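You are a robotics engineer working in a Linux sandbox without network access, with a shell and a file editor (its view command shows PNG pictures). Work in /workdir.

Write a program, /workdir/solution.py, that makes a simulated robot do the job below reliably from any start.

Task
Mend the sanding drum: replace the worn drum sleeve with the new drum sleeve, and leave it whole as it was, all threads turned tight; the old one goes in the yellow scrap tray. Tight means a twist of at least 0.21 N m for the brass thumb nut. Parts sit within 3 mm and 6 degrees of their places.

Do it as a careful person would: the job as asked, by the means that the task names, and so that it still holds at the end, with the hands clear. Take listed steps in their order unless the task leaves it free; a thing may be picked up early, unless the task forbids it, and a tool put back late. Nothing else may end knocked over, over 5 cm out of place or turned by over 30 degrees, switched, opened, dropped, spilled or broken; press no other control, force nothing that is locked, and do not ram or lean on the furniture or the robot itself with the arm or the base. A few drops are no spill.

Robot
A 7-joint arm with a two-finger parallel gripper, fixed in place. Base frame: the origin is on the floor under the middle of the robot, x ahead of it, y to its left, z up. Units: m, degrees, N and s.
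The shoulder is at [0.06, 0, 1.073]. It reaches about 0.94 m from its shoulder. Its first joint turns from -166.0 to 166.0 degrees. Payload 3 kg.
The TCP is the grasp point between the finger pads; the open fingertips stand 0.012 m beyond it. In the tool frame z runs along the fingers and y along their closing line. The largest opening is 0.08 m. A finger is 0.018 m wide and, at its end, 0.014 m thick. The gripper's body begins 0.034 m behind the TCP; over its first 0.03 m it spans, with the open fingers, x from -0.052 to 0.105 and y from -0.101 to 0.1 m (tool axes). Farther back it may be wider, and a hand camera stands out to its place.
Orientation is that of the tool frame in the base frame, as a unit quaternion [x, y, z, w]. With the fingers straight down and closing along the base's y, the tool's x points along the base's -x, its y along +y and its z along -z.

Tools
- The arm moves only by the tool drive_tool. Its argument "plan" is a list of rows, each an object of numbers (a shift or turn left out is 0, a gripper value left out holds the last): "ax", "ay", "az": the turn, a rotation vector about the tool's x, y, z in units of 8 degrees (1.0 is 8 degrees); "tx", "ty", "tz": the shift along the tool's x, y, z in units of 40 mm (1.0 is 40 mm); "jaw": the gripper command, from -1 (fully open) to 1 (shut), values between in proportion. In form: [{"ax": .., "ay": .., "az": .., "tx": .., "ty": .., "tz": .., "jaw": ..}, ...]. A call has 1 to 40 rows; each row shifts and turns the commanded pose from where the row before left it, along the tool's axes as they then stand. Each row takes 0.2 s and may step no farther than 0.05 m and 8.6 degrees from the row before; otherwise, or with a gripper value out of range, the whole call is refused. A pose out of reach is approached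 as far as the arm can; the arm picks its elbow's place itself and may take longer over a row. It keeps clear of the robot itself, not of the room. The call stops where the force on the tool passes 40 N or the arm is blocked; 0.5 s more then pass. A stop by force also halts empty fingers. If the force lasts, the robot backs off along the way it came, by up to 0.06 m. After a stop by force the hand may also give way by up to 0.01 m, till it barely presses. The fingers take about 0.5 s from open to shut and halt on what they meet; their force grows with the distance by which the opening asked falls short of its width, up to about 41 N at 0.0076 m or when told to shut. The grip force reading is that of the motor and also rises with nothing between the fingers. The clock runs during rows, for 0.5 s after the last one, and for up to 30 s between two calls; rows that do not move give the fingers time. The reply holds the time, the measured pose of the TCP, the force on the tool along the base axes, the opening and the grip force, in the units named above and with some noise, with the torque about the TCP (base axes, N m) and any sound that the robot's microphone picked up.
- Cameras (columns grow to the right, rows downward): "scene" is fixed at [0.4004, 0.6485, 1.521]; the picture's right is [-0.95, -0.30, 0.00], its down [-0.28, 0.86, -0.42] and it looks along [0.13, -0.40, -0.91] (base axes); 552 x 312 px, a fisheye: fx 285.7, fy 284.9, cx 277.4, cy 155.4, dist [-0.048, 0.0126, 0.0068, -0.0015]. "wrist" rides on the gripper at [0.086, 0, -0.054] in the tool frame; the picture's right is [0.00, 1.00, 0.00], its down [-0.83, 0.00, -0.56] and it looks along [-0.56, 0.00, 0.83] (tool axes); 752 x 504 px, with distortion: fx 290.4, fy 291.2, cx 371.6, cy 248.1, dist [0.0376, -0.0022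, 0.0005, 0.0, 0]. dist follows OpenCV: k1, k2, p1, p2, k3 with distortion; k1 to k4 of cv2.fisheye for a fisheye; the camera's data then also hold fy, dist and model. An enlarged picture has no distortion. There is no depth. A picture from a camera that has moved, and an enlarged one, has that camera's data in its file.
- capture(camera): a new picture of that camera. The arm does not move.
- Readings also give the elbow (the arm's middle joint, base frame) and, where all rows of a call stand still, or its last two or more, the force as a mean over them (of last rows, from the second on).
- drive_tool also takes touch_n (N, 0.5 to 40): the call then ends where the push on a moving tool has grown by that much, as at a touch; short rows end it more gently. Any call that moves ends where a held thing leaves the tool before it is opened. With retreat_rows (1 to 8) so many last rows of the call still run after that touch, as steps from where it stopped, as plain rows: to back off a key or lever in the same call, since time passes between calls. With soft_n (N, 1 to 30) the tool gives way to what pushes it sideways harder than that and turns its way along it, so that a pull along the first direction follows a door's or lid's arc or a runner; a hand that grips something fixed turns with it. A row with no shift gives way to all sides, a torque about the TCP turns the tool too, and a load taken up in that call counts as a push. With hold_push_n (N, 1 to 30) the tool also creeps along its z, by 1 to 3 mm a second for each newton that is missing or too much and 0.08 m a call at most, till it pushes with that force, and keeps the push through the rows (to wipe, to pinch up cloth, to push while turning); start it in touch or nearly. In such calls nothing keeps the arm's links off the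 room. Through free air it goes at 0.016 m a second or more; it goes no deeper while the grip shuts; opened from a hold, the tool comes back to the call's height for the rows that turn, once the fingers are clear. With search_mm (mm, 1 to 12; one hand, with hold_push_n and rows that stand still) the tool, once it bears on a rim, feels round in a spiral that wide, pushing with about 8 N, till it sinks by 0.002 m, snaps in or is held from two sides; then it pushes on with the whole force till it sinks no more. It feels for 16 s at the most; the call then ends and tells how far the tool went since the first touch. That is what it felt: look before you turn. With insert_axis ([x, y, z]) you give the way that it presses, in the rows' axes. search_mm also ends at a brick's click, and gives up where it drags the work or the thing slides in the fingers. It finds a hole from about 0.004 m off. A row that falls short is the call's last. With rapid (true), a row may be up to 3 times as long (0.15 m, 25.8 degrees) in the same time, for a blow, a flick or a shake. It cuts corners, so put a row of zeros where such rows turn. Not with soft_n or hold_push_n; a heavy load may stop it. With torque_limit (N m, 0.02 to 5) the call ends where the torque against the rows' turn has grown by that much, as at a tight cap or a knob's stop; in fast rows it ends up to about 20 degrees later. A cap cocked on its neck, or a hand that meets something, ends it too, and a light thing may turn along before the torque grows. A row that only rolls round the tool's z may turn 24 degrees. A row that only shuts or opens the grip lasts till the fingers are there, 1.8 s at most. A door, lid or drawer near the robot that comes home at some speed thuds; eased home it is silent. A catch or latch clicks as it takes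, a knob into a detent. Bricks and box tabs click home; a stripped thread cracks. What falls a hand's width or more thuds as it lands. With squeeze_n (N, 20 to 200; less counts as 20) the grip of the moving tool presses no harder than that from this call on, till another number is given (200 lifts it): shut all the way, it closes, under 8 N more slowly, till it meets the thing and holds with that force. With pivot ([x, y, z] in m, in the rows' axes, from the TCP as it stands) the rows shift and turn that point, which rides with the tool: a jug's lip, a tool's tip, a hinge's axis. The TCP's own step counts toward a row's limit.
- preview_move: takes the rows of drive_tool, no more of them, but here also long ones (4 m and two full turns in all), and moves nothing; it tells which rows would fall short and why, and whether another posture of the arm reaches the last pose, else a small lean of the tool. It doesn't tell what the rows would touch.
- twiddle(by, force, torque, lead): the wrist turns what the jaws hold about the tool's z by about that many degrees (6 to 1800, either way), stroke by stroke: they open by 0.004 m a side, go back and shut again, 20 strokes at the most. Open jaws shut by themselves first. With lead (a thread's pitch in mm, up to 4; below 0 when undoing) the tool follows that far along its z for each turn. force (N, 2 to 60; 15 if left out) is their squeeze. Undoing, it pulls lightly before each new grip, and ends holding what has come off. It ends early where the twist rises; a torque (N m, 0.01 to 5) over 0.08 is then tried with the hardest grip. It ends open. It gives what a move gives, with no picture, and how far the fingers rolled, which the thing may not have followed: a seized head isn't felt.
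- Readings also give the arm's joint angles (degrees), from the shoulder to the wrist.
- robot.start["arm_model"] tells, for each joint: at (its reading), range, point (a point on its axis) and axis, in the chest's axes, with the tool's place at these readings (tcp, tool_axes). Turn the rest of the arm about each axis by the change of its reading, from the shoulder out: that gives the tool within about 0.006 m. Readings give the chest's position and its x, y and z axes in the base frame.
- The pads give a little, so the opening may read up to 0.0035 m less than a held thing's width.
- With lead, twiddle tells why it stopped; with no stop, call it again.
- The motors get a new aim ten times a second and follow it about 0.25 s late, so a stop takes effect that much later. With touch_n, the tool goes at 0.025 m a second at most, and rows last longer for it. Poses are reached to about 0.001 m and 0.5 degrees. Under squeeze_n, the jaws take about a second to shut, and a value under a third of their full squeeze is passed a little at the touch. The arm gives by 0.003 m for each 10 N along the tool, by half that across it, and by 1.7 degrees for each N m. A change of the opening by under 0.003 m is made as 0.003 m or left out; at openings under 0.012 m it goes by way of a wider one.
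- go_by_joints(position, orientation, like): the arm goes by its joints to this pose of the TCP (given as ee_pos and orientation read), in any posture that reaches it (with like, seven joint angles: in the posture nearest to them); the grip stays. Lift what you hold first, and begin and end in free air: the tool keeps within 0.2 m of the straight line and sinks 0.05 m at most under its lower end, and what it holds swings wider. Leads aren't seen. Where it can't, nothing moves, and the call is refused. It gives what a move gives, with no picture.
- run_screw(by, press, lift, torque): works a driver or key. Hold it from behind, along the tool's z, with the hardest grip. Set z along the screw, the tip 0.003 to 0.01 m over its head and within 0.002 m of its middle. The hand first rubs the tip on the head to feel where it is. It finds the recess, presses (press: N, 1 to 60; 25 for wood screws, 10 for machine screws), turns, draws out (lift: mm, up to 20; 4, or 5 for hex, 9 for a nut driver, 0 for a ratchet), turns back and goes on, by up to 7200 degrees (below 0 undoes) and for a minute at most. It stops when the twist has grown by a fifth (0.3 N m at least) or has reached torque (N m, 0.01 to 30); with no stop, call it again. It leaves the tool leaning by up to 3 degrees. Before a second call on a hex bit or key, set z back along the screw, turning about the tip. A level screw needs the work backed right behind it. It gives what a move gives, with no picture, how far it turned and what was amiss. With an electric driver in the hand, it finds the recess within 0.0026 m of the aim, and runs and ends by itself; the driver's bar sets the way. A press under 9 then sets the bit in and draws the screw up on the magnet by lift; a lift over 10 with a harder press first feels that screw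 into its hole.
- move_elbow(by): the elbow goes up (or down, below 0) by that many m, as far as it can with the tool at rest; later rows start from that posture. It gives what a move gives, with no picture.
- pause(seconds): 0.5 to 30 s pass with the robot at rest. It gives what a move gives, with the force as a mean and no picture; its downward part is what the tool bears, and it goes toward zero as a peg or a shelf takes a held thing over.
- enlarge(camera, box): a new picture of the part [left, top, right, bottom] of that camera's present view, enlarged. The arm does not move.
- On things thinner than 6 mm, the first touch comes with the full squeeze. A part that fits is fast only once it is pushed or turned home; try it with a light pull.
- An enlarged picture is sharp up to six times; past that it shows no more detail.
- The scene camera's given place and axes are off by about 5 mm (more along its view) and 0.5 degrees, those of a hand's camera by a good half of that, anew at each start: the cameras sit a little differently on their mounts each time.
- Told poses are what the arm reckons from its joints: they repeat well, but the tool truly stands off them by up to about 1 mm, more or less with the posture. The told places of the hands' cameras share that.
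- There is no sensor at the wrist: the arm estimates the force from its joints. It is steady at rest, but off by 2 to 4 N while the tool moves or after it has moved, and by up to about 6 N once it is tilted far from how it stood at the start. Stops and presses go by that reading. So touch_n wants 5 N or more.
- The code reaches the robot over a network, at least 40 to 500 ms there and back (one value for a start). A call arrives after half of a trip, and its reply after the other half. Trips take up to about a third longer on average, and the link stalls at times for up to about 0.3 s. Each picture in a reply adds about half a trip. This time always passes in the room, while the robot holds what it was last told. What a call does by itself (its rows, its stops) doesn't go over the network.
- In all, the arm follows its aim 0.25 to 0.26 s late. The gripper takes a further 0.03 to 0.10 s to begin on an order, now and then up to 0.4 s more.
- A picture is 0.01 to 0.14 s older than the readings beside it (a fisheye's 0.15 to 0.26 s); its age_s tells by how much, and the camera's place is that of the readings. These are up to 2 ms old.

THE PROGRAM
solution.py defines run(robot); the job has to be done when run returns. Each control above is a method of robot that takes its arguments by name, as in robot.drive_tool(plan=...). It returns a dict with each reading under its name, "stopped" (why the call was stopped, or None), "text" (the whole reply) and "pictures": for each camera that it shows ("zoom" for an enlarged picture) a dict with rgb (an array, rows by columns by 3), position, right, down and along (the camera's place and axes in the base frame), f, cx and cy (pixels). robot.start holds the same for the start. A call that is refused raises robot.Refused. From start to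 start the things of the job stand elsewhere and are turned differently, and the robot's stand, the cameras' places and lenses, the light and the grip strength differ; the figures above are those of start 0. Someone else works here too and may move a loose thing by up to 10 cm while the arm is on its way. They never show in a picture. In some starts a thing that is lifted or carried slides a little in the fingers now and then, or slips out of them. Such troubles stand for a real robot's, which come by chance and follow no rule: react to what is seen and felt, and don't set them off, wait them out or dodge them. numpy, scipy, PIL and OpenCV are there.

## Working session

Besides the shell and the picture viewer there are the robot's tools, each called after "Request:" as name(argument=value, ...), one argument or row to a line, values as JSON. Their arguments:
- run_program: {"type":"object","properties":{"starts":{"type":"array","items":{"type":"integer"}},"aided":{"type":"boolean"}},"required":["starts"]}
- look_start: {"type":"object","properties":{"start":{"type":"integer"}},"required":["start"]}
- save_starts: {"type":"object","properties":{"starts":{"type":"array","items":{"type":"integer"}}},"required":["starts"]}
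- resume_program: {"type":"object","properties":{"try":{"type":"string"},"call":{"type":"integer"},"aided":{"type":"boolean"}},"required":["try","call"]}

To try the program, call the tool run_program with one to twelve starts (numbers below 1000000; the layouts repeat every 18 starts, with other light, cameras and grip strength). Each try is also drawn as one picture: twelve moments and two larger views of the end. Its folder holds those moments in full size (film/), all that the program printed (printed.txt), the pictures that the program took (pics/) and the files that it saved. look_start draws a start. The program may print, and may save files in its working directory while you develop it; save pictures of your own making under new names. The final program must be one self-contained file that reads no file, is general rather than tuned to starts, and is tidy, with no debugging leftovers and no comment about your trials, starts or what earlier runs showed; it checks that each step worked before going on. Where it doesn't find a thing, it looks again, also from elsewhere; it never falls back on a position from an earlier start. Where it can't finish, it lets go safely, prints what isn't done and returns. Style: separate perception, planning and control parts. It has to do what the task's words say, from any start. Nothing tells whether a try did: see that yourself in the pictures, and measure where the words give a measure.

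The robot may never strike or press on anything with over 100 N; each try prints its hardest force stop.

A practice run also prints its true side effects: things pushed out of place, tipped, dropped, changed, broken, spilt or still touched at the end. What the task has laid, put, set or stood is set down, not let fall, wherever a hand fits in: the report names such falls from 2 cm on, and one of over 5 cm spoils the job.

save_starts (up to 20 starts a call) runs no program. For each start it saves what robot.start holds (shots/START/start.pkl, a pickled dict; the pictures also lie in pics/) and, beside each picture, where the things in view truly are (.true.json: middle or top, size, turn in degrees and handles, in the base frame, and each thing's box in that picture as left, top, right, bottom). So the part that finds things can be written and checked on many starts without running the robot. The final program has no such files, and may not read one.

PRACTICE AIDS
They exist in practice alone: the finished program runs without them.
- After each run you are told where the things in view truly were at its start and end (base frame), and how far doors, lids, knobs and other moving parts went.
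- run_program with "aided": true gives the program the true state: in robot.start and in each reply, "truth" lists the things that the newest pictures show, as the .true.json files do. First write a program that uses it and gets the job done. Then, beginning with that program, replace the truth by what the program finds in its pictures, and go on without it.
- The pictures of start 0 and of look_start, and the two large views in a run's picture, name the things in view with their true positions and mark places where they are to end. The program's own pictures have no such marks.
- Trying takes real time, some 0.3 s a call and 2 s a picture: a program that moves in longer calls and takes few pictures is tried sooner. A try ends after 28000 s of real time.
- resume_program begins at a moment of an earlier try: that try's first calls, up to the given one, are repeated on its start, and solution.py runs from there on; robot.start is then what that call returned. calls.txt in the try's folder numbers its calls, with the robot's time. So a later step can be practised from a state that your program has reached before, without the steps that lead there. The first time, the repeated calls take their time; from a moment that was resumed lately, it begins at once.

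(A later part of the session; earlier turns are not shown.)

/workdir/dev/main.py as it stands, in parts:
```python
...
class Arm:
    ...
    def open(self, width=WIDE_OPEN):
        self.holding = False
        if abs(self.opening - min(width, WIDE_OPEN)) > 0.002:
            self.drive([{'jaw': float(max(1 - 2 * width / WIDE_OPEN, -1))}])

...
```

View /workdir/work/m.png

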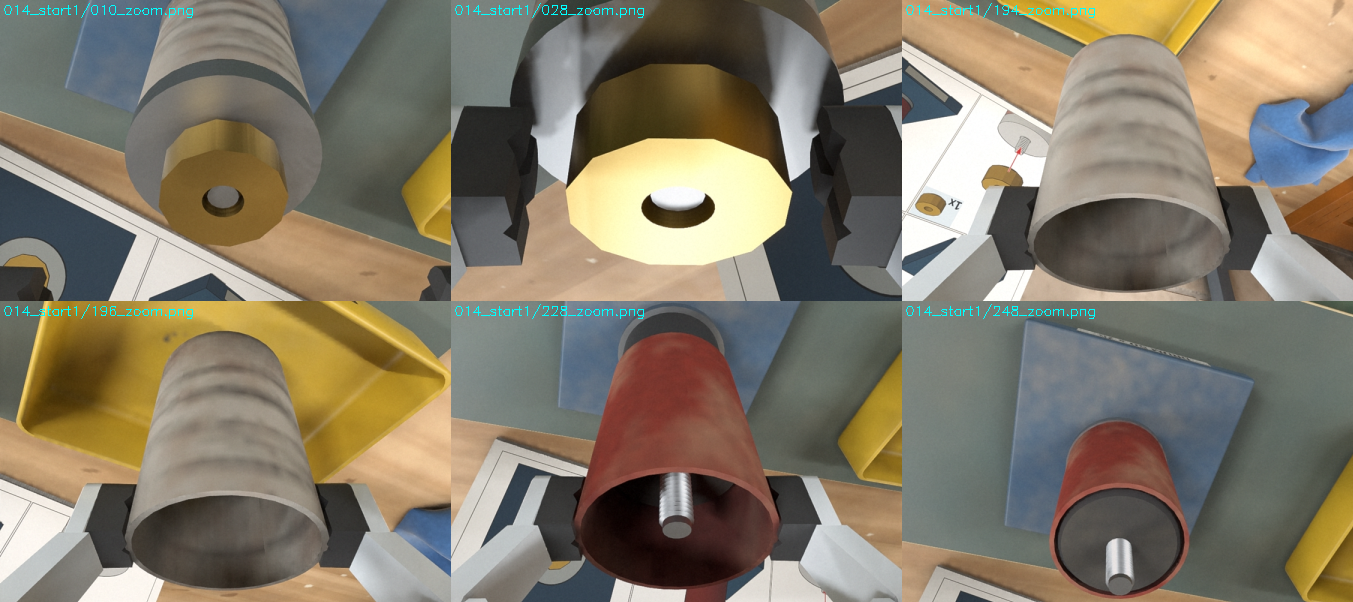

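```bash
cd /workdir && grep -n -B14 -A30 "held thing left" runs/014_start0/log.txt | cut -c1-220 | grep -v "SLEEVE None" | head -70; grep -h -i "sound\|thud\|heard" runs/014_start*/calls.txt runs/014_start*/log.txt | head; head -c 1200 runs/014_start0/calls.txt
```

```text
441-[ 257   400.4] > lift new sleeve
442-[ 258   405.6]   drive n=22 {'touch_n': 8}  -> [0.5331 0.5583 0.9633] yaw 49.4 lean 0.5 F[0.2 -1.6 -2.3] Tz -0.01 w 0.0527 g 20 j7 6  
443-[ 258   405.6] > lower_on 0.031 49.63
444-[ 258   405.6] > line_up 49.63
445-[ 259   407.0]   drive n=3   -> [0.5333 0.5583 0.9854] yaw 49.4 lean 0.6 F[1.2 -0.2 0.4] Tz -0.08 w 0.0527 g 21 j7 6  
446-[ 260   407.0]   enlarge pic#48 [268, 74, 485, 438]
447-[ 260   407.0]     fit SLEEVE [0.5334 0.5571 0.9160] yaw 15.4 tilt 0.5 q 0.91 err_mm [0.4 -1.9 1.0] true yaw 179.0 tilt 1 (0.1s)
448-[ 260   407.0]     fit DRUM [0.5335 0.5568 0.7575] yaw 45.0 tilt 0.0 q 0.88 err_mm [-0.5 -2.2 0.5] true yaw -45.0 tilt 0 (0.1s)
449-[ 261   409.5]   drive n=5   -> [0.5316 0.5565 0.9376] yaw 49.4 lean 0.6 F[-0.2 0.4 3.0] Tz -0.09 w 0.0527 g 20 j7 7  
450-[ 261   409.5] > check_grasp 
451-[ 262   409.5]   enlarge pic#49 [247, 180, 505, 445]
452-[ 262   409.5]     fit SLEEVE [0.5321 0.5559 0.8688] yaw 15.4 tilt 0.3 q 0.91 err_mm [0.1 -1.1 0.8] true yaw 179.0 tilt 0 (0.1s)
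453-[ 263   411.1]   drive n=1   -> [0.5314 0.5565 0.9339] yaw 49.4 lean 0.5 F[-1.1 0.3 3.2] Tz -0.06 w 0.0527 g 20 j7 7  
454-[ 264   412.1]   drive n=1   -> [0.5323 0.5567 0.9352] yaw 49.9 lean 0.2 F[-1.0 0.7 1.2] Tz -0.05 w 0.0527 g 20 j7 6  
455:[ 265   414.8]   drive n=28 {'touch_n': 6}  -> [0.5326 0.5564 0.9067] yaw 49.5 lean 0.3 F[-0.6 -0.2 1.3] Tz 0.00 w 0.0378 g 0 j7 7 STOP stopped in row 10: the held thing left the tool; the commanded pose is now the m
456-[ 265   414.8] < lower_on raised Trouble: the part has slipped out of the fingers
457-[ 265   414.8] < fit_on raised Trouble: the part has slipped out of the fingers
458-[ 265   414.8] > let_go 
459-[ 266   416.2]   drive n=1  jaw=-1.00 -> [0.5325 0.5565 0.9067] yaw 49.5 lean 0.3 F[-0.5 -0.1 1.4] Tz 0.00 w 0.0797 g 0 j7 7  
460-[ 267   417.4]   drive n=2   -> [0.5324 0.5566 0.9285] yaw 49.5 lean 0.1 F[-1.8 -2.4 -2.0] Tz -0.09 w 0.0797 g 0 j7 6  
461-[ 267   417.4] > fit_on new sleeve
462-[ 267   417.4] > take new sleeve
463-[ 268   418.6]   drive n=1  jaw=-0.85 -> [0.5324 0.5566 0.9284] yaw 49.5 lean 0.1 F[-1.9 -2.4 -2.0] Tz -0.10 w 0.0747 g 0 j7 6  
464-[ 269   420.1]   drive n=3   -> [0.5327 0.5566 0.9009] yaw 49.5 lean 0.1 F[-0.7 -0.8 -0.4] Tz -0.11 w 0.0747 g 0 j7 7  
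465-[ 270   420.1]   enlarge pic#50 [269, 143, 484, 353]
466-[ 270   420.1]     fit SLEEVE [0.5333 0.5570 0.7887] yaw 0.0 tilt 0.0 q 0.94 err_mm [0.3 -1.0 0.7] true yaw 178.0 tilt 0 (0.2s)
467-[ 271   422.2]   drive n=3   -> [0.5334 0.5571 0.9000] yaw 49.5 lean 0.3 F[-0.7 -0.7 0.4] Tz -0.03 w 0.0747 g 0 j7 7  
468-[ 272   424.6]   drive n=8 {'touch_n': 6}  -> [0.5337 0.5573 0.8616] yaw 49.5 lean 0.3 F[0.7 -0.4 1.1] Tz 0.01 w 0.0747 g 0 j7 7  
469-[ 273   425.6]   drive n=1   -> [0.5336 0.5575 0.8573] yaw 49.5 lean 0.1 F[0.2 1.0 0.3] Tz -0.02 w 0.0747 g 0 j7 7  
470-[ 274   426.7]   drive n=1   -> [0.5327 0.5571 0.8575] yaw 49.5 lean 0.1 F[0.8 1.1 -0.2] Tz -0.06 w 0.0747 g 0 j7 7  
471-[ 275   427.7]   drive n=1   -> [0.5337 0.5567 0.8581] yaw 49.5 lean 0.3 F[0.1 0.7 -1.2] Tz -0.11 w 0.0747 g 0 j7 7  
472-[ 276   428.7]   drive n=1   -> [0.5337 0.5570 0.8579] yaw 50.1 lean 0.1 F[-0.3 0.2 -0.6] Tz -0.15 w 0.0747 g 0 j7 7  
473-[ 277   430.9]   drive n=1 {'squeeze_n': 20} jaw=1.00 -> [0.5331 0.5572 0.8575] yaw 49.9 lean 0.1 F[-0.3 -0.1 -0.5] Tz -0.14 w 0.0527 g 20 j7 7  
474-[ 277   430.9] > lift new sleeve
475-[ 278   436.1]   drive n=22 {'touch_n': 8}  -> [0.5332 0.5570 0.9629] yaw 49.9 lean 0.1 F[-1.0 -1.3 -3.3] Tz -0.12 w 0.0527 g 21 j7 6  
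476-[ 278   436.1] > lower_on 0.031 49.62
477-[ 278   436.1] > line_up 49.62
478-[ 279   437.5]   drive n=3   -> [0.5332 0.5570 0.9849] yaw 49.9 lean 0.1 F[-1.4 0.0 -0.3] Tz -0.09 w 0.0527 g 21 j7 5  
479-[ 280   437.5]   enlarge pic#51 [268, 72, 486, 438]
480-[ 280   437.5]     fit SLEEVE [0.5338 0.5570 0.9161] yaw 0.0 tilt 0.1 q 0.88 err_mm [-0.2 -1.0 0.1] true yaw 178.0 tilt 0 (0.1s)
481-[ 280   437.5]     fit DRUM [0.5333 0.5569 0.7575] yaw 45.1 tilt 0.0 q 0.89 err_mm [-0.7 -2.1 0.5] true yaw -45.0 tilt 0 (0.1s)
482-[ 281   440.0]   drive n=5   -> [0.5321 0.5561 0.9369] yaw 49.9 lean 0.1 F[-0.2 -2.0 1.6] Tz -0.11 w 0.0527 g 20 j7 6  
483-[ 281   440.0] > check_grasp 
484-[ 282   440.0]   enlarge pic#52 [247, 182, 504, 447]
485-[ 282   440.0]     fit SLEEVE [0.5322 0.5563 0.8682] yaw 0.0 tilt 0.1 q 0.92 err_mm [-0.8 -1.7 0.2] true yaw 178.0 tilt 0 (0.1s)
1 1.2 s drive_tool
2 2.7 s drive_tool
3 3.0 s capture
4 6.6 s drive_tool
5 6.9 s capture
6 9.1 s drive_tool
7 9.4 s enlarge
8 13.2 s drive_tool
9 13.6 s enlarge
10 17.5 s drive_tool
11 17.8 s enlarge
12 21.9 s drive_tool
13 22.2 s enlarge
14 26.1 s drive_tool
15 27.7 s drive_tool
16 30.7 s drive_tool
17 32.2 s drive_tool
18 33.4 s drive_tool
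19 34.8 s drive_tool
20 37.2 s drive_tool
21 37.5 s capture
22 40.0 s drive_tool
23 43.0 s drive_tool
24 43.3 s enlarge
25 45.8 s drive_tool
26 46.1 s enlarge
27 47.5 s drive_tool
28 48.5 s drive_tool
29 49.5 s drive_tool
30 50.5 s drive_tool
31 51.5 s drive_tool
32 53.2 s drive_tool
33 55.2 s drive_tool
34 57.6 s drive_tool
35 58.9 s drive_tool
36 61.3 s drive_tool
37 61.6 s enlarge
38 63.0 s drive_tool
39 64.0 s drive_tool
40 65.2 s drive_tool
41 67.9 s drive_tool
42 69.1 s drive_tool
43 71.6 s drive_tool
44 71.9 s enlarge
45 73.3 s drive_tool
46 74.5 s drive_tool
47 77.3 s drive_tool
48 78.5 s drive_tool
49 80.9 s drive_tool
50 81.2 s enlarge
51 82.5 s drive_tool
52 84.4 s drive_tool
53 87.1 s drive_tool
54 88.3 s drive_tool
55 90.8 s drive_tool
56 91.1 s enlarge
57 92.4 s drive_tool
58 93.5 s drive_tool
59 94.7 s drive_tool
60 97.3 s drive_
```

```bash
cd /workdir && for s in 0 3 4 8; do echo "== $s"; cut -c1-190 runs/014_start$s/log.txt | awk '/> lower_on/{p++} p==1' | grep -E "touch_n|fit SLEEVE \[|DRUM" | head -12; done; for s in 0 1 3 4 8 12; do echo "== $s"; awk '/> park nut/{exit} /fit NUT/' runs/014_start$s/log.txt | awk '{printf "%s ", $8}' ; echo; done
```

```text
== 0
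[ 187   297.7]     fit SLEEVE [0.5351 0.5589 0.9159] yaw 15.6 tilt 0.6 q 0.82 err_mm [1.1 -0.1 -0.1] true yaw -178.0 tilt 0 (0.1s)
[ 187   297.7]     fit DRUM [0.5337 0.5570 0.7575] yaw 45.1 tilt 0.0 q 0.89 err_mm [-0.3 -2.0 0.5] true yaw -45.0 tilt 0 (0.1s)
[ 189   300.2]     fit SLEEVE [0.5332 0.5559 0.8691] yaw 15.6 tilt 0.3 q 0.85 err_mm [1.2 -0.1 0.1] true yaw -178.0 tilt 0 (0.1s)
[ 195   309.9]   drive n=28 {'touch_n': 6}  -> [0.5316 0.5563 0.9006] yaw 49.8 lean 0.5 F[-0.2 -2.0 -1.2] Tz -0.11 w 0.0530 g 22 j7 7 STOP stopped in row 15: the force on the tool changed by
[ 196   311.1]   drive n=16 {'touch_n': 6}  -> [0.5316 0.5563 0.9004] yaw 49.8 lean 0.5 F[-0.1 -1.7 -1.5] Tz -0.12 w 0.0530 g 22 j7 7 STOP stopped in row 2: the force on the tool changed by 
[ 197   311.1]     fit SLEEVE [0.5337 0.5579 0.8321] yaw 15.6 tilt 1.0 q 0.66 err_mm [0.7 -0.1 2.1] true yaw -179.0 tilt 2 (0.1s)
[ 197   311.1]     fit SLEEVE [0.5339 0.5580 0.8323] yaw 15.7 tilt 2.3 q 0.91 err_mm [0.9 0.0 2.3] true yaw -179.0 tilt 2 (0.3s)
[ 200   315.9]     fit SLEEVE [0.5333 0.5560 0.9170] yaw 15.3 tilt 0.7 q 0.92 err_mm [0.3 -1.0 1.0] true yaw 179.0 tilt 1 (0.1s)
[ 200   315.9]     fit DRUM [0.5334 0.5568 0.7575] yaw 45.0 tilt 0.0 q 0.90 err_mm [-0.6 -2.2 0.5] true yaw -45.0 tilt 0 (0.1s)
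[ 202   318.4]     fit SLEEVE [0.5322 0.5555 0.8696] yaw 15.3 tilt 0.2 q 0.89 err_mm [0.2 -1.5 0.6] true yaw 179.0 tilt 0 (0.1s)
[ 208   328.7]   drive n=28 {'touch_n': 6}  -> [0.5323 0.5570 0.8851] yaw 49.3 lean 3.7 F[-0.3 -0.7 0.3] Tz -0.01 w 0.0527 g 21 j7 7 STOP stopped in row 19: the force on the tool changed by 
[ 209   331.9]   drive n=11 {'touch_n': 6}  -> [0.5328 0.5576 0.8578] yaw 49.7 lean 3.8 F[2.3 1.9 1.5] Tz -0.01 w 0.0527 g 21 j7 6 STOP stopped in row 11: the force on the tool changed by as
== 3
[ 173   256.1]     fit SLEEVE [0.5030 0.5256 0.9160] yaw -49.9 tilt 0.4 q 0.85 err_mm [2.0 0.6 1.0] true yaw 36.0 tilt 0 (0.1s)
[ 173   256.1]     fit DRUM [0.4995 0.5238 0.7579] yaw 44.9 tilt 0.0 q 0.88 err_mm [0.5 -1.2 0.9] true yaw -45.0 tilt 0 (0.1s)
[ 175   258.3]     fit SLEEVE [0.4990 0.5223 0.8691] yaw -49.8 tilt 0.2 q 0.84 err_mm [2.0 0.3 1.1] true yaw 36.0 tilt 1 (0.1s)
[ 181   264.4]   drive n=28 {'touch_n': 6}  -> [0.4966 0.5218 0.9331] yaw 49.9 lean 0.4 F[0.5 -0.6 -1.1] Tz -0.05 w 0.0528 g 19 j7 4 STOP stopped in row 4: the force on the tool changed by a
[ 182   265.8]   drive n=27 {'touch_n': 6}  -> [0.4967 0.5217 0.9288] yaw 49.9 lean 0.3 F[0.1 0.0 -1.8] Tz 0.11 w 0.0529 g 19 j7 4 STOP stopped in row 4: the force on the tool changed by as 
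[ 183   268.4]   drive n=25 {'touch_n': 6}  -> [0.4970 0.5219 0.9060] yaw 49.9 lean 0.5 F[0.3 -0.1 -0.3] Tz 0.06 w 0.0539 g 21 j7 4 STOP stopped in row 10: the force on the tool changed by a
[ 184   269.9]   drive n=18 {'touch_n': 6}  -> [0.4972 0.5221 0.9027] yaw 49.9 lean 0.4 F[0.3 0.1 -1.9] Tz 0.13 w 0.0539 g 22 j7 4 STOP stopped in row 4: the force on the tool changed by as 
[ 185   271.0]   drive n=17 {'touch_n': 6}  -> [0.4973 0.5221 0.9025] yaw 49.9 lean 0.4 F[0.7 1.0 -1.9] Tz 0.13 w 0.0539 g 21 j7 4 STOP stopped in row 2: the force on the tool changed by as 
[ 186   271.0]     fit SLEEVE [0.5003 0.5244 0.8341] yaw -49.9 tilt 1.1 q 0.65 err_mm [2.3 0.4 2.1] true yaw 36.0 tilt 2 (0.1s)
[ 186   271.0]     fit SLEEVE [0.5004 0.5246 0.8343] yaw -49.8 tilt 2.8 q 0.81 err_mm [2.4 0.6 2.3] true yaw 36.0 tilt 2 (0.3s)
[ 189   275.3]     fit SLEEVE [0.5000 0.5225 0.9169] yaw -49.8 tilt 0.8 q 0.95 err_mm [1.0 -0.5 1.9] true yaw 36.0 tilt 1 (0.1s)
[ 189   275.3]     fit DRUM [0.4995 0.5238 0.7579] yaw 44.8 tilt 0.0 q 0.90 err_mm [0.5 -1.2 0.9] true yaw -45.0 tilt 0 (0.0s)
== 4
[ 186   304.9]     fit SLEEVE [0.5328 0.5660 0.9148] yaw 17.3 tilt 0.2 q 0.68 err_mm [-1.2 1.0 -0.2] true yaw -27.0 tilt 0 (0.1s)
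[ 186   304.9]     fit DRUM [0.5321 0.5628 0.7569] yaw 45.4 tilt 0.0 q 0.82 err_mm [-1.9 -1.2 -0.1] true yaw -45.0 tilt 0 (0.1s)
[ 188   308.1]     fit SLEEVE [0.5328 0.5638 0.8679] yaw 17.7 tilt 0.4 q 0.74 err_mm [-0.2 1.8 -0.1] true yaw -27.0 tilt 0 (0.1s)
[ 192   319.1]   drive n=28 {'touch_n': 6}  -> [0.5323 0.5621 0.8914] yaw 50.0 lean 15.2 F[3.6 2.6 -1.9] Tz 0.07 w 0.0528 g 23 j7 8 STOP stopped in row 18: the force on the tool changed by a
[ 193   320.6]   drive n=13 {'touch_n': 6}  -> [0.5322 0.5622 0.8910] yaw 49.8 lean 15.2 F[2.3 0.5 -1.3] Tz 0.04 w 0.0528 g 22 j7 9 STOP stopped in row 3: the force on the tool changed by as
[ 194   320.6]     fit SLEEVE [0.5327 0.5637 0.8222] yaw 17.3 tilt 0.5 q 0.60 err_mm [-0.3 0.7 1.2] true yaw -27.0 tilt 2 (0.1s)
[ 197   327.9]     fit SLEEVE [0.5317 0.5635 0.9170] yaw 17.7 tilt 1.7 q 0.74 err_mm [-0.3 0.5 1.0] true yaw -27.0 tilt 2 (0.1s)
[ 197   327.9]     fit DRUM [0.5321 0.5628 0.7569] yaw 45.3 tilt 0.0 q 0.85 err_mm [-1.9 -1.2 -0.1] true yaw -45.0 tilt 0 (0.1s)
[ 199   331.3]     fit SLEEVE [0.5313 0.5630 0.8693] yaw 17.7 tilt 0.2 q 0.82 err_mm [-1.7 -0.0 0.3] true yaw -27.0 tilt 0 (0.1s)
[ 205   344.2]   drive n=28 {'touch_n': 6}  -> [0.5327 0.5630 0.8577] yaw 49.9 lean 13.2 F[0.7 -0.4 0.3] Tz -0.11 w 0.0528 g 20 j7 8 STOP stopped in row 28: the force on the tool changed by 
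[ 206   345.7]   drive n=2 {'touch_n': 6}  -> [0.5326 0.5631 0.8578] yaw 50.1 lean 13.5 F[1.6 1.5 0.2] Tz -0.17 w 0.0528 g 21 j7 8 STOP stopped in row 2: the force on the tool changed by as 
[ 207   345.7]     fit SLEEVE [0.5317 0.5638 0.7885] yaw 17.5 tilt 0.2 q 0.86 err_mm [-1.3 -0.2 0.5] true yaw -27.0 tilt 0 (0.1s)
== 8
[ 178   245.9]     fit SLEEVE [0.6224 0.0643 0.9157] yaw -39.3 tilt 0.2 q 0.85 err_mm [0.4 -0.7 0.7] true yaw -128.0 tilt 0 (0.1s)
[ 178   245.9]     fit DRUM [0.6189 0.0633 0.7575] yaw -180.3 tilt 0.0 q 0.87 err_mm [-2.1 -0.7 0.5] true yaw -90.0 tilt 0 (0.1s)
[ 180   247.9]     fit SLEEVE [0.6197 0.0640 0.8686] yaw -39.8 tilt 0.2 q 0.83 err_mm [0.7 -1.0 0.6] true yaw -128.0 tilt 0 (0.1s)
[ 186   256.8]   drive n=28 {'touch_n': 6}  -> [0.6181 0.0643 0.8861] yaw 6.4 lean 0.6 F[3.7 1.0 -2.6] Tz 0.13 w 0.0534 g 22 j7 -0 STOP stopped in row 20: the force on the tool changed by as
[ 187   258.1]   drive n=11 {'touch_n': 6}  -> [0.6178 0.0642 0.8833] yaw 6.4 lean 0.6 F[2.5 0.5 -1.4] Tz 0.21 w 0.0534 g 22 j7 -0 STOP stopped in row 4: the force on the tool changed by as 
[ 188   259.4]   drive n=10 {'touch_n': 6}  -> [0.6179 0.0641 0.8811] yaw 6.4 lean 0.5 F[3.5 0.0 -0.6] Tz 0.25 w 0.0532 g 21 j7 -0 STOP stopped in row 3: the force on the tool changed by as 
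[ 189   261.5]   drive n=9 {'touch_n': 6}  -> [0.6172 0.0642 0.8659] yaw 6.4 lean 1.0 F[3.8 2.4 -1.7] Tz 0.24 w 0.0528 g 19 j7 0 STOP stopped in row 8: the force on the tool changed by as mu
[ 190   263.1]   drive n=4 {'touch_n': 6}  -> [0.6171 0.0640 0.8590] yaw 6.4 lean 0.7 F[4.2 1.4 -1.4] Tz 0.20 w 0.0526 g 19 j7 0 STOP stopped in row 4: the force on the tool changed by as mu
[ 191   264.2]   drive n=2 {'touch_n': 6}  -> [0.6172 0.0641 0.8582] yaw 6.4 lean 0.7 F[4.4 1.1 -0.8] Tz 0.29 w 0.0526 g 19 j7 0 STOP stopped in row 2: the force on the tool changed by as mu
[ 192   264.2]     fit SLEEVE [0.6200 0.0630 0.7892] yaw -39.8 tilt 0.6 q 0.89 err_mm [0.0 -1.0 1.2] true yaw -123.0 tilt 1 (0.1s)
[ 196   268.7]     fit DRUM [0.6205 0.0633 0.7575] yaw -180.4 tilt 0.0 q 0.80 err_mm [-0.5 -0.7 0.5] true yaw -90.0 tilt 0 (0.2s)
[ 196   268.7]     fit SLEEVE [0.6196 0.0630 0.7891] yaw -180.4 tilt 0.2 q 0.99 err_mm [-1.4 -1.0 1.1] true yaw -123.0 tilt 0 (0.0s)
== 0
0.8726] 0.8726] 0.8734] 0.8741] 0.8750] 0.8754] 0.8764] 0.8767] 0.8780] 0.8786] 0.8793] 0.8801] 0.8808] 0.8817] 0.8818] 0.8815] 
== 1
0.8720] 0.8722] 0.8727] 0.8734] 0.8742] 0.8748] 0.8757] 0.8765] 0.8774] 0.8780] 0.8790] 0.8794] 0.8803] 0.8812] 0.8811] 0.8811] 
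== 3
0.8731] 0.8730] 0.8739] 0.8747] 0.8761] 0.8758] 0.8769] 0.8776] 0.8782] 0.8794] 0.8800] 0.8806] 0.8816] 0.8824] 0.8824] 0.8821] 
== 4
0.8719] 0.8718] 0.8726] 0.8735] 0.8742] 0.8750] 0.8757] 0.8764] 0.8770] 0.8779] 0.8787] 0.8795] 0.8803] 0.8810] 0.8810] 0.8810] 
== 8
0.8726] 0.8728] 0.8736] 0.8742] 0.8751] 0.8757] 0.8766] 0.8772] 0.8778] 0.8785] 0.8794] 0.8803] 0.8811] 0.8816] 0.8817] 0.8818] 
== 12
0.8721] 0.8724] 0.8731] 0.8739] 0.8754] 0.8756] 0.8761] 0.8768] 0.8779] 0.8786] 0.8792] 0.8803] 0.8804] 0.8813] 0.8815] 0.8814] 
```

View /workdir/runs/014_start12/film.png

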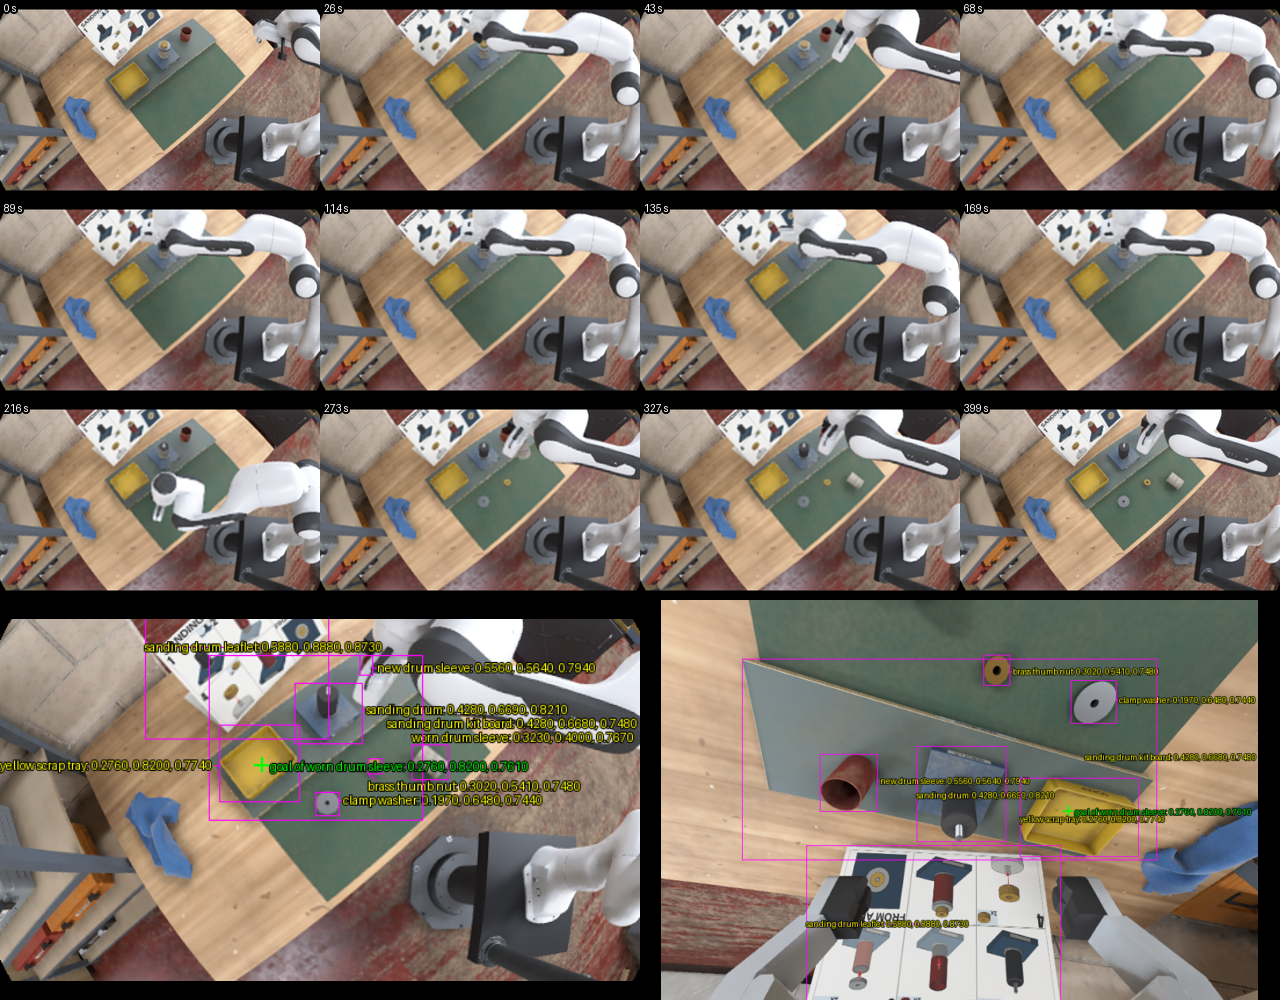

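```bash
cd /workdir && cut -c1-200 runs/014_start12/log.txt | awk '/held thing left/{p=1} p' | grep -v "SLEEVE None" | uniq -f3 | sed -n '8,75p'; python3 -c "
import pickle
s=pickle.load(open('shots/1/start.pkl','rb'));print(s['arm_model'])"; ls runs/014_start12/pics | tail -4
```

```text
[ 196   297.2]   drive n=6   -> [0.3913 0.4754 0.8995] yaw 55.0 lean 30.0 F[0.5 -1.7 0.4] Tz 0.07 w 0.0741 g 0 j7 -1  
[ 197   297.2]   enlarge pic#47 [251, 25, 504, 306]
[ 197   297.2] > search worn sleeve
[ 197   297.2] > look_from_above 
[ 198   299.9]   drive n=7   -> [0.3110 0.3602 1.0478] yaw 55.2 lean 0.0 F[0.5 0.6 -0.8] Tz 0.05 w 0.0741 g 0 j7 -0  
[ 199   299.9]   capture pic#48 
[ 199   299.9] > spot worn sleeve 
[ 199   299.9]     fit SLEEVE [0.1997 0.6396 0.6805] yaw 0.0 tilt 0.0 q 0.62 err_mm [-123.3 239.6 -54.5] true yaw -33.0 tilt 90 (0.1s)
[ 199   299.9]     fit SLEEVE [0.2003 0.6318 0.6881] yaw 0.0 tilt 0.0 q 0.63 err_mm [-122.7 231.8 -46.9] true yaw -33.0 tilt 90 (0.0s)
[ 199   299.9] < spot = False
[ 199   299.9] > look_from_above  0.08 0.25 105.1
[ 200   303.5]   drive n=9   -> [0.4120 0.3982 1.0075] yaw -254.9 lean 0.2 F[-0.5 -0.3 -0.6] Tz -0.07 w 0.0741 g 0 j7 -57  
[ 201   303.5]   capture pic#49 
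[ 201   303.5] > spot worn sleeve 
[ 201   303.5]     fit SLEEVE [0.2072 0.6369 0.6826] yaw 0.0 tilt 0.0 q 0.68 err_mm [-115.8 236.9 -52.4] true yaw -33.0 tilt 90 (0.1s)
[ 201   303.5]     fit SLEEVE [0.4299 0.7068 0.7661] yaw 0.0 tilt 0.0 q 0.66 err_mm [-126.1 142.8 9.1] true yaw 18.0 tilt 0 (0.0s)
[ 201   303.5]     fit SLEEVE [0.2082 0.6357 0.6838] yaw 0.0 tilt 0.0 q 0.68 err_mm [-114.8 235.7 -51.2] true yaw -33.0 tilt 90 (0.0s)
[ 201   303.5] < spot = True
[ 202   307.8]   drive n=13   -> [0.4298 0.7065 0.8779] yaw 32.3 lean 29.8 F[-0.5 -0.9 0.9] Tz 0.14 w 0.0741 g 0 j7 39  
[ 203   307.8]   enlarge pic#50 [253, 26, 504, 305]
[ 203   307.8] > search worn sleeve
[ 203   307.8] > look_from_above 
[ 204   310.7]   drive n=9   -> [0.3656 0.5821 1.0486] yaw 62.4 lean 0.2 F[-0.7 -0.6 -0.7] Tz 0.16 w 0.0741 g 0 j7 -3  
[ 205   310.7]   capture pic#51 
[ 205   310.7] > spot worn sleeve 
[ 205   310.7]     fit SLEEVE [0.4397 0.6849 0.7635] yaw 0.0 tilt 0.0 q 0.62 err_mm [-116.3 120.9 6.5] true yaw 18.0 tilt 0 (0.0s)
[ 205   310.7]     fit SLEEVE [0.4396 0.6847 0.7637] yaw 0.0 tilt 0.0 q 0.62 err_mm [-116.4 120.7 6.7] true yaw 18.0 tilt 0 (0.0s)
[ 205   310.7] < spot = True
[ 206   315.0]   drive n=12   -> [0.4400 0.6848 0.8753] yaw 0.9 lean 30.0 F[0.8 -1.8 2.7] Tz 0.21 w 0.0741 g 1 j7 73  
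[ 207   315.0]   enlarge pic#52 [252, 23, 505, 304]
[ 207   315.0] > search worn sleeve
[ 207   315.0] > look_from_above 
[ 208   318.6]   drive n=12   -> [0.3722 0.5619 1.0473] yaw 60.9 lean 0.3 F[0.1 0.0 -0.7] Tz -0.03 w 0.0741 g 0 j7 -2  
[ 209   318.6]   capture pic#53 
[ 209   318.6] > spot worn sleeve 
[ 209   318.6]     fit SLEEVE [0.4372 0.6824 0.7660] yaw 0.0 tilt 0.0 q 0.63 err_mm [-118.8 118.4 9.0] true yaw 18.0 tilt 0 (0.0s)
[ 209   318.6] < spot = True
[ 210   322.9]   drive n=13   -> [0.4377 0.6828 0.8774] yaw -9.2 lean 30.1 F[-0.1 -1.1 -0.2] Tz 0.28 w 0.0741 g 0 j7 83  
[ 211   322.9]   enlarge pic#54 [249, 23, 503, 304]
[ 211   322.9] > search worn sleeve
[ 211   322.9] > look_from_above 
[ 212   326.7]   drive n=13   -> [0.3699 0.5600 1.0479] yaw 61.1 lean 0.2 F[-0.7 1.0 -1.9] Tz 0.08 w 0.0741 g 0 j7 -2  
[ 213   326.7]   capture pic#55 
[ 213   326.7] > spot worn sleeve 
[ 213   326.7]     fit SLEEVE [0.4395 0.6871 0.7637] yaw 0.0 tilt 0.0 q 0.61 err_mm [-116.5 123.1 6.7] true yaw 18.0 tilt 0 (0.0s)
[ 213   326.7]     fit SLEEVE [0.4388 0.6859 0.7649] yaw 0.0 tilt 0.0 q 0.65 err_mm [-117.2 121.9 7.9] true yaw 18.0 tilt 0 (0.0s)
[ 213   326.7] < spot = True
[ 213   326.7] < take raised Trouble: the worn sleeve is not to be found
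[ 213   326.7] < scrap raised Trouble: the worn sleeve is not to be found
[ 213   326.7] > let_go 
[ 214   328.7]   drive n=1  jaw=-1.00 -> [0.3700 0.5601 1.0477] yaw 61.0 lean 0.2 F[-0.7 1.0 -1.8] Tz 0.08 w 0.0800 g 0 j7 -2  
[ 215   329.6]   drive n=1   -> [0.3700 0.5601 1.0477] yaw 61.0 lean 0.2 F[-0.7 1.1 -1.8] Tz 0.08 w 0.0800 g 0 j7 -2  
[ 215   329.6] > scrap 
[ 215   329.6] > plan_drop_off 
[ 215   329.6] > take worn sleeve 30
[ 216   330.9]   drive n=1  jaw=-0.85 -> [0.3700 0.5601 1.0477] yaw 61.0 lean 0.2 F[-0.7 1.0 -1.8] Tz 0.08 w 0.0741 g 0 j7 -2  
[ 217   334.1]   drive n=12   -> [0.4383 0.6864 0.8779] yaw 0.8 lean 30.0 F[-0.3 0.5 5.4] Tz 0.18 w 0.0737 g 0 j7 74  
[ 218   334.1]   enlarge pic#56 [251, 23, 501, 302]
[ 218   334.1] > search worn sleeve
[ 218   334.1] > look_from_above 
[ 219   337.8]   drive n=12   -> [0.3711 0.5635 1.0473] yaw 61.1 lean 0.1 F[-0.1 0.8 -0.1] Tz 0.04 w 0.0741 g 0 j7 -2  
[ 220   337.8]   capture pic#57 
[ 220   337.8] > spot worn sleeve 
[ 220   337.8]     fit SLEEVE [0.4401 0.6872 0.7639] yaw 0.0 tilt 0.0 q 0.62 err_mm [-115.9 123.2 6.9] true yaw 18.0 tilt 0 (0.0s)
[ 220   337.8] < spot = True
[ 221   342.0]   drive n=12   -> [0.4414 0.6865 0.8760] yaw 1.1 lean 30.0 F[2.7 -1.5 2.6] Tz 0.28 w 0.0745 g 1 j7 74  
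[ 222   342.0]   enlarge pic#58 [252, 19, 507, 303]
[ 222   342.0] > search worn sleeve
{'at': [73.51, -14.53, 0.47, 135.38, 0.28, 59.14, 73.97], 'range': [[-164.0, 164.0], [-99.0, 99.0], [-164.0, 164.0], [6.0, 174.0], [-164.0, 164.0], [-33.0, 179.0], [-209.0, 119.0]], 'point': [[0.06, 0.0, 0.0], [0.06, 0.0, 0.0], [0.0375, -0.076, 0.3059], [0.0595, 0.0007, 0.3266], [0.1625, 0.3582, 0.2005], [0.1625, 0.3582, 0.2005], [0.1868, 0.4428, 0.0935]], 'axis': [[0.0, 0.0, 1.0], [-0.9589, 0.2838, 0.0], [-0.0712, -0.2406, 0.968], [-0.9611, 0.2762, -0.0021], [0.2381, 0.8248, -0.5128], [-0.9604, 0.2786, 0.0021], [-0.0019, 0.0008, -1.0]], 'slides': [False, False, False, False, False, False, False], 'tcp': [0.1866, 0.4428, -0.0065], 'tool_axes': [[-1.0, 0.0026, 0.0019], [0.0026, 1.0, 0.0008], [-0.0019, 0.0008, -1.0]]}
290_zoom.json
290_zoom.png
292_wrist.json
292_wrist.png
```

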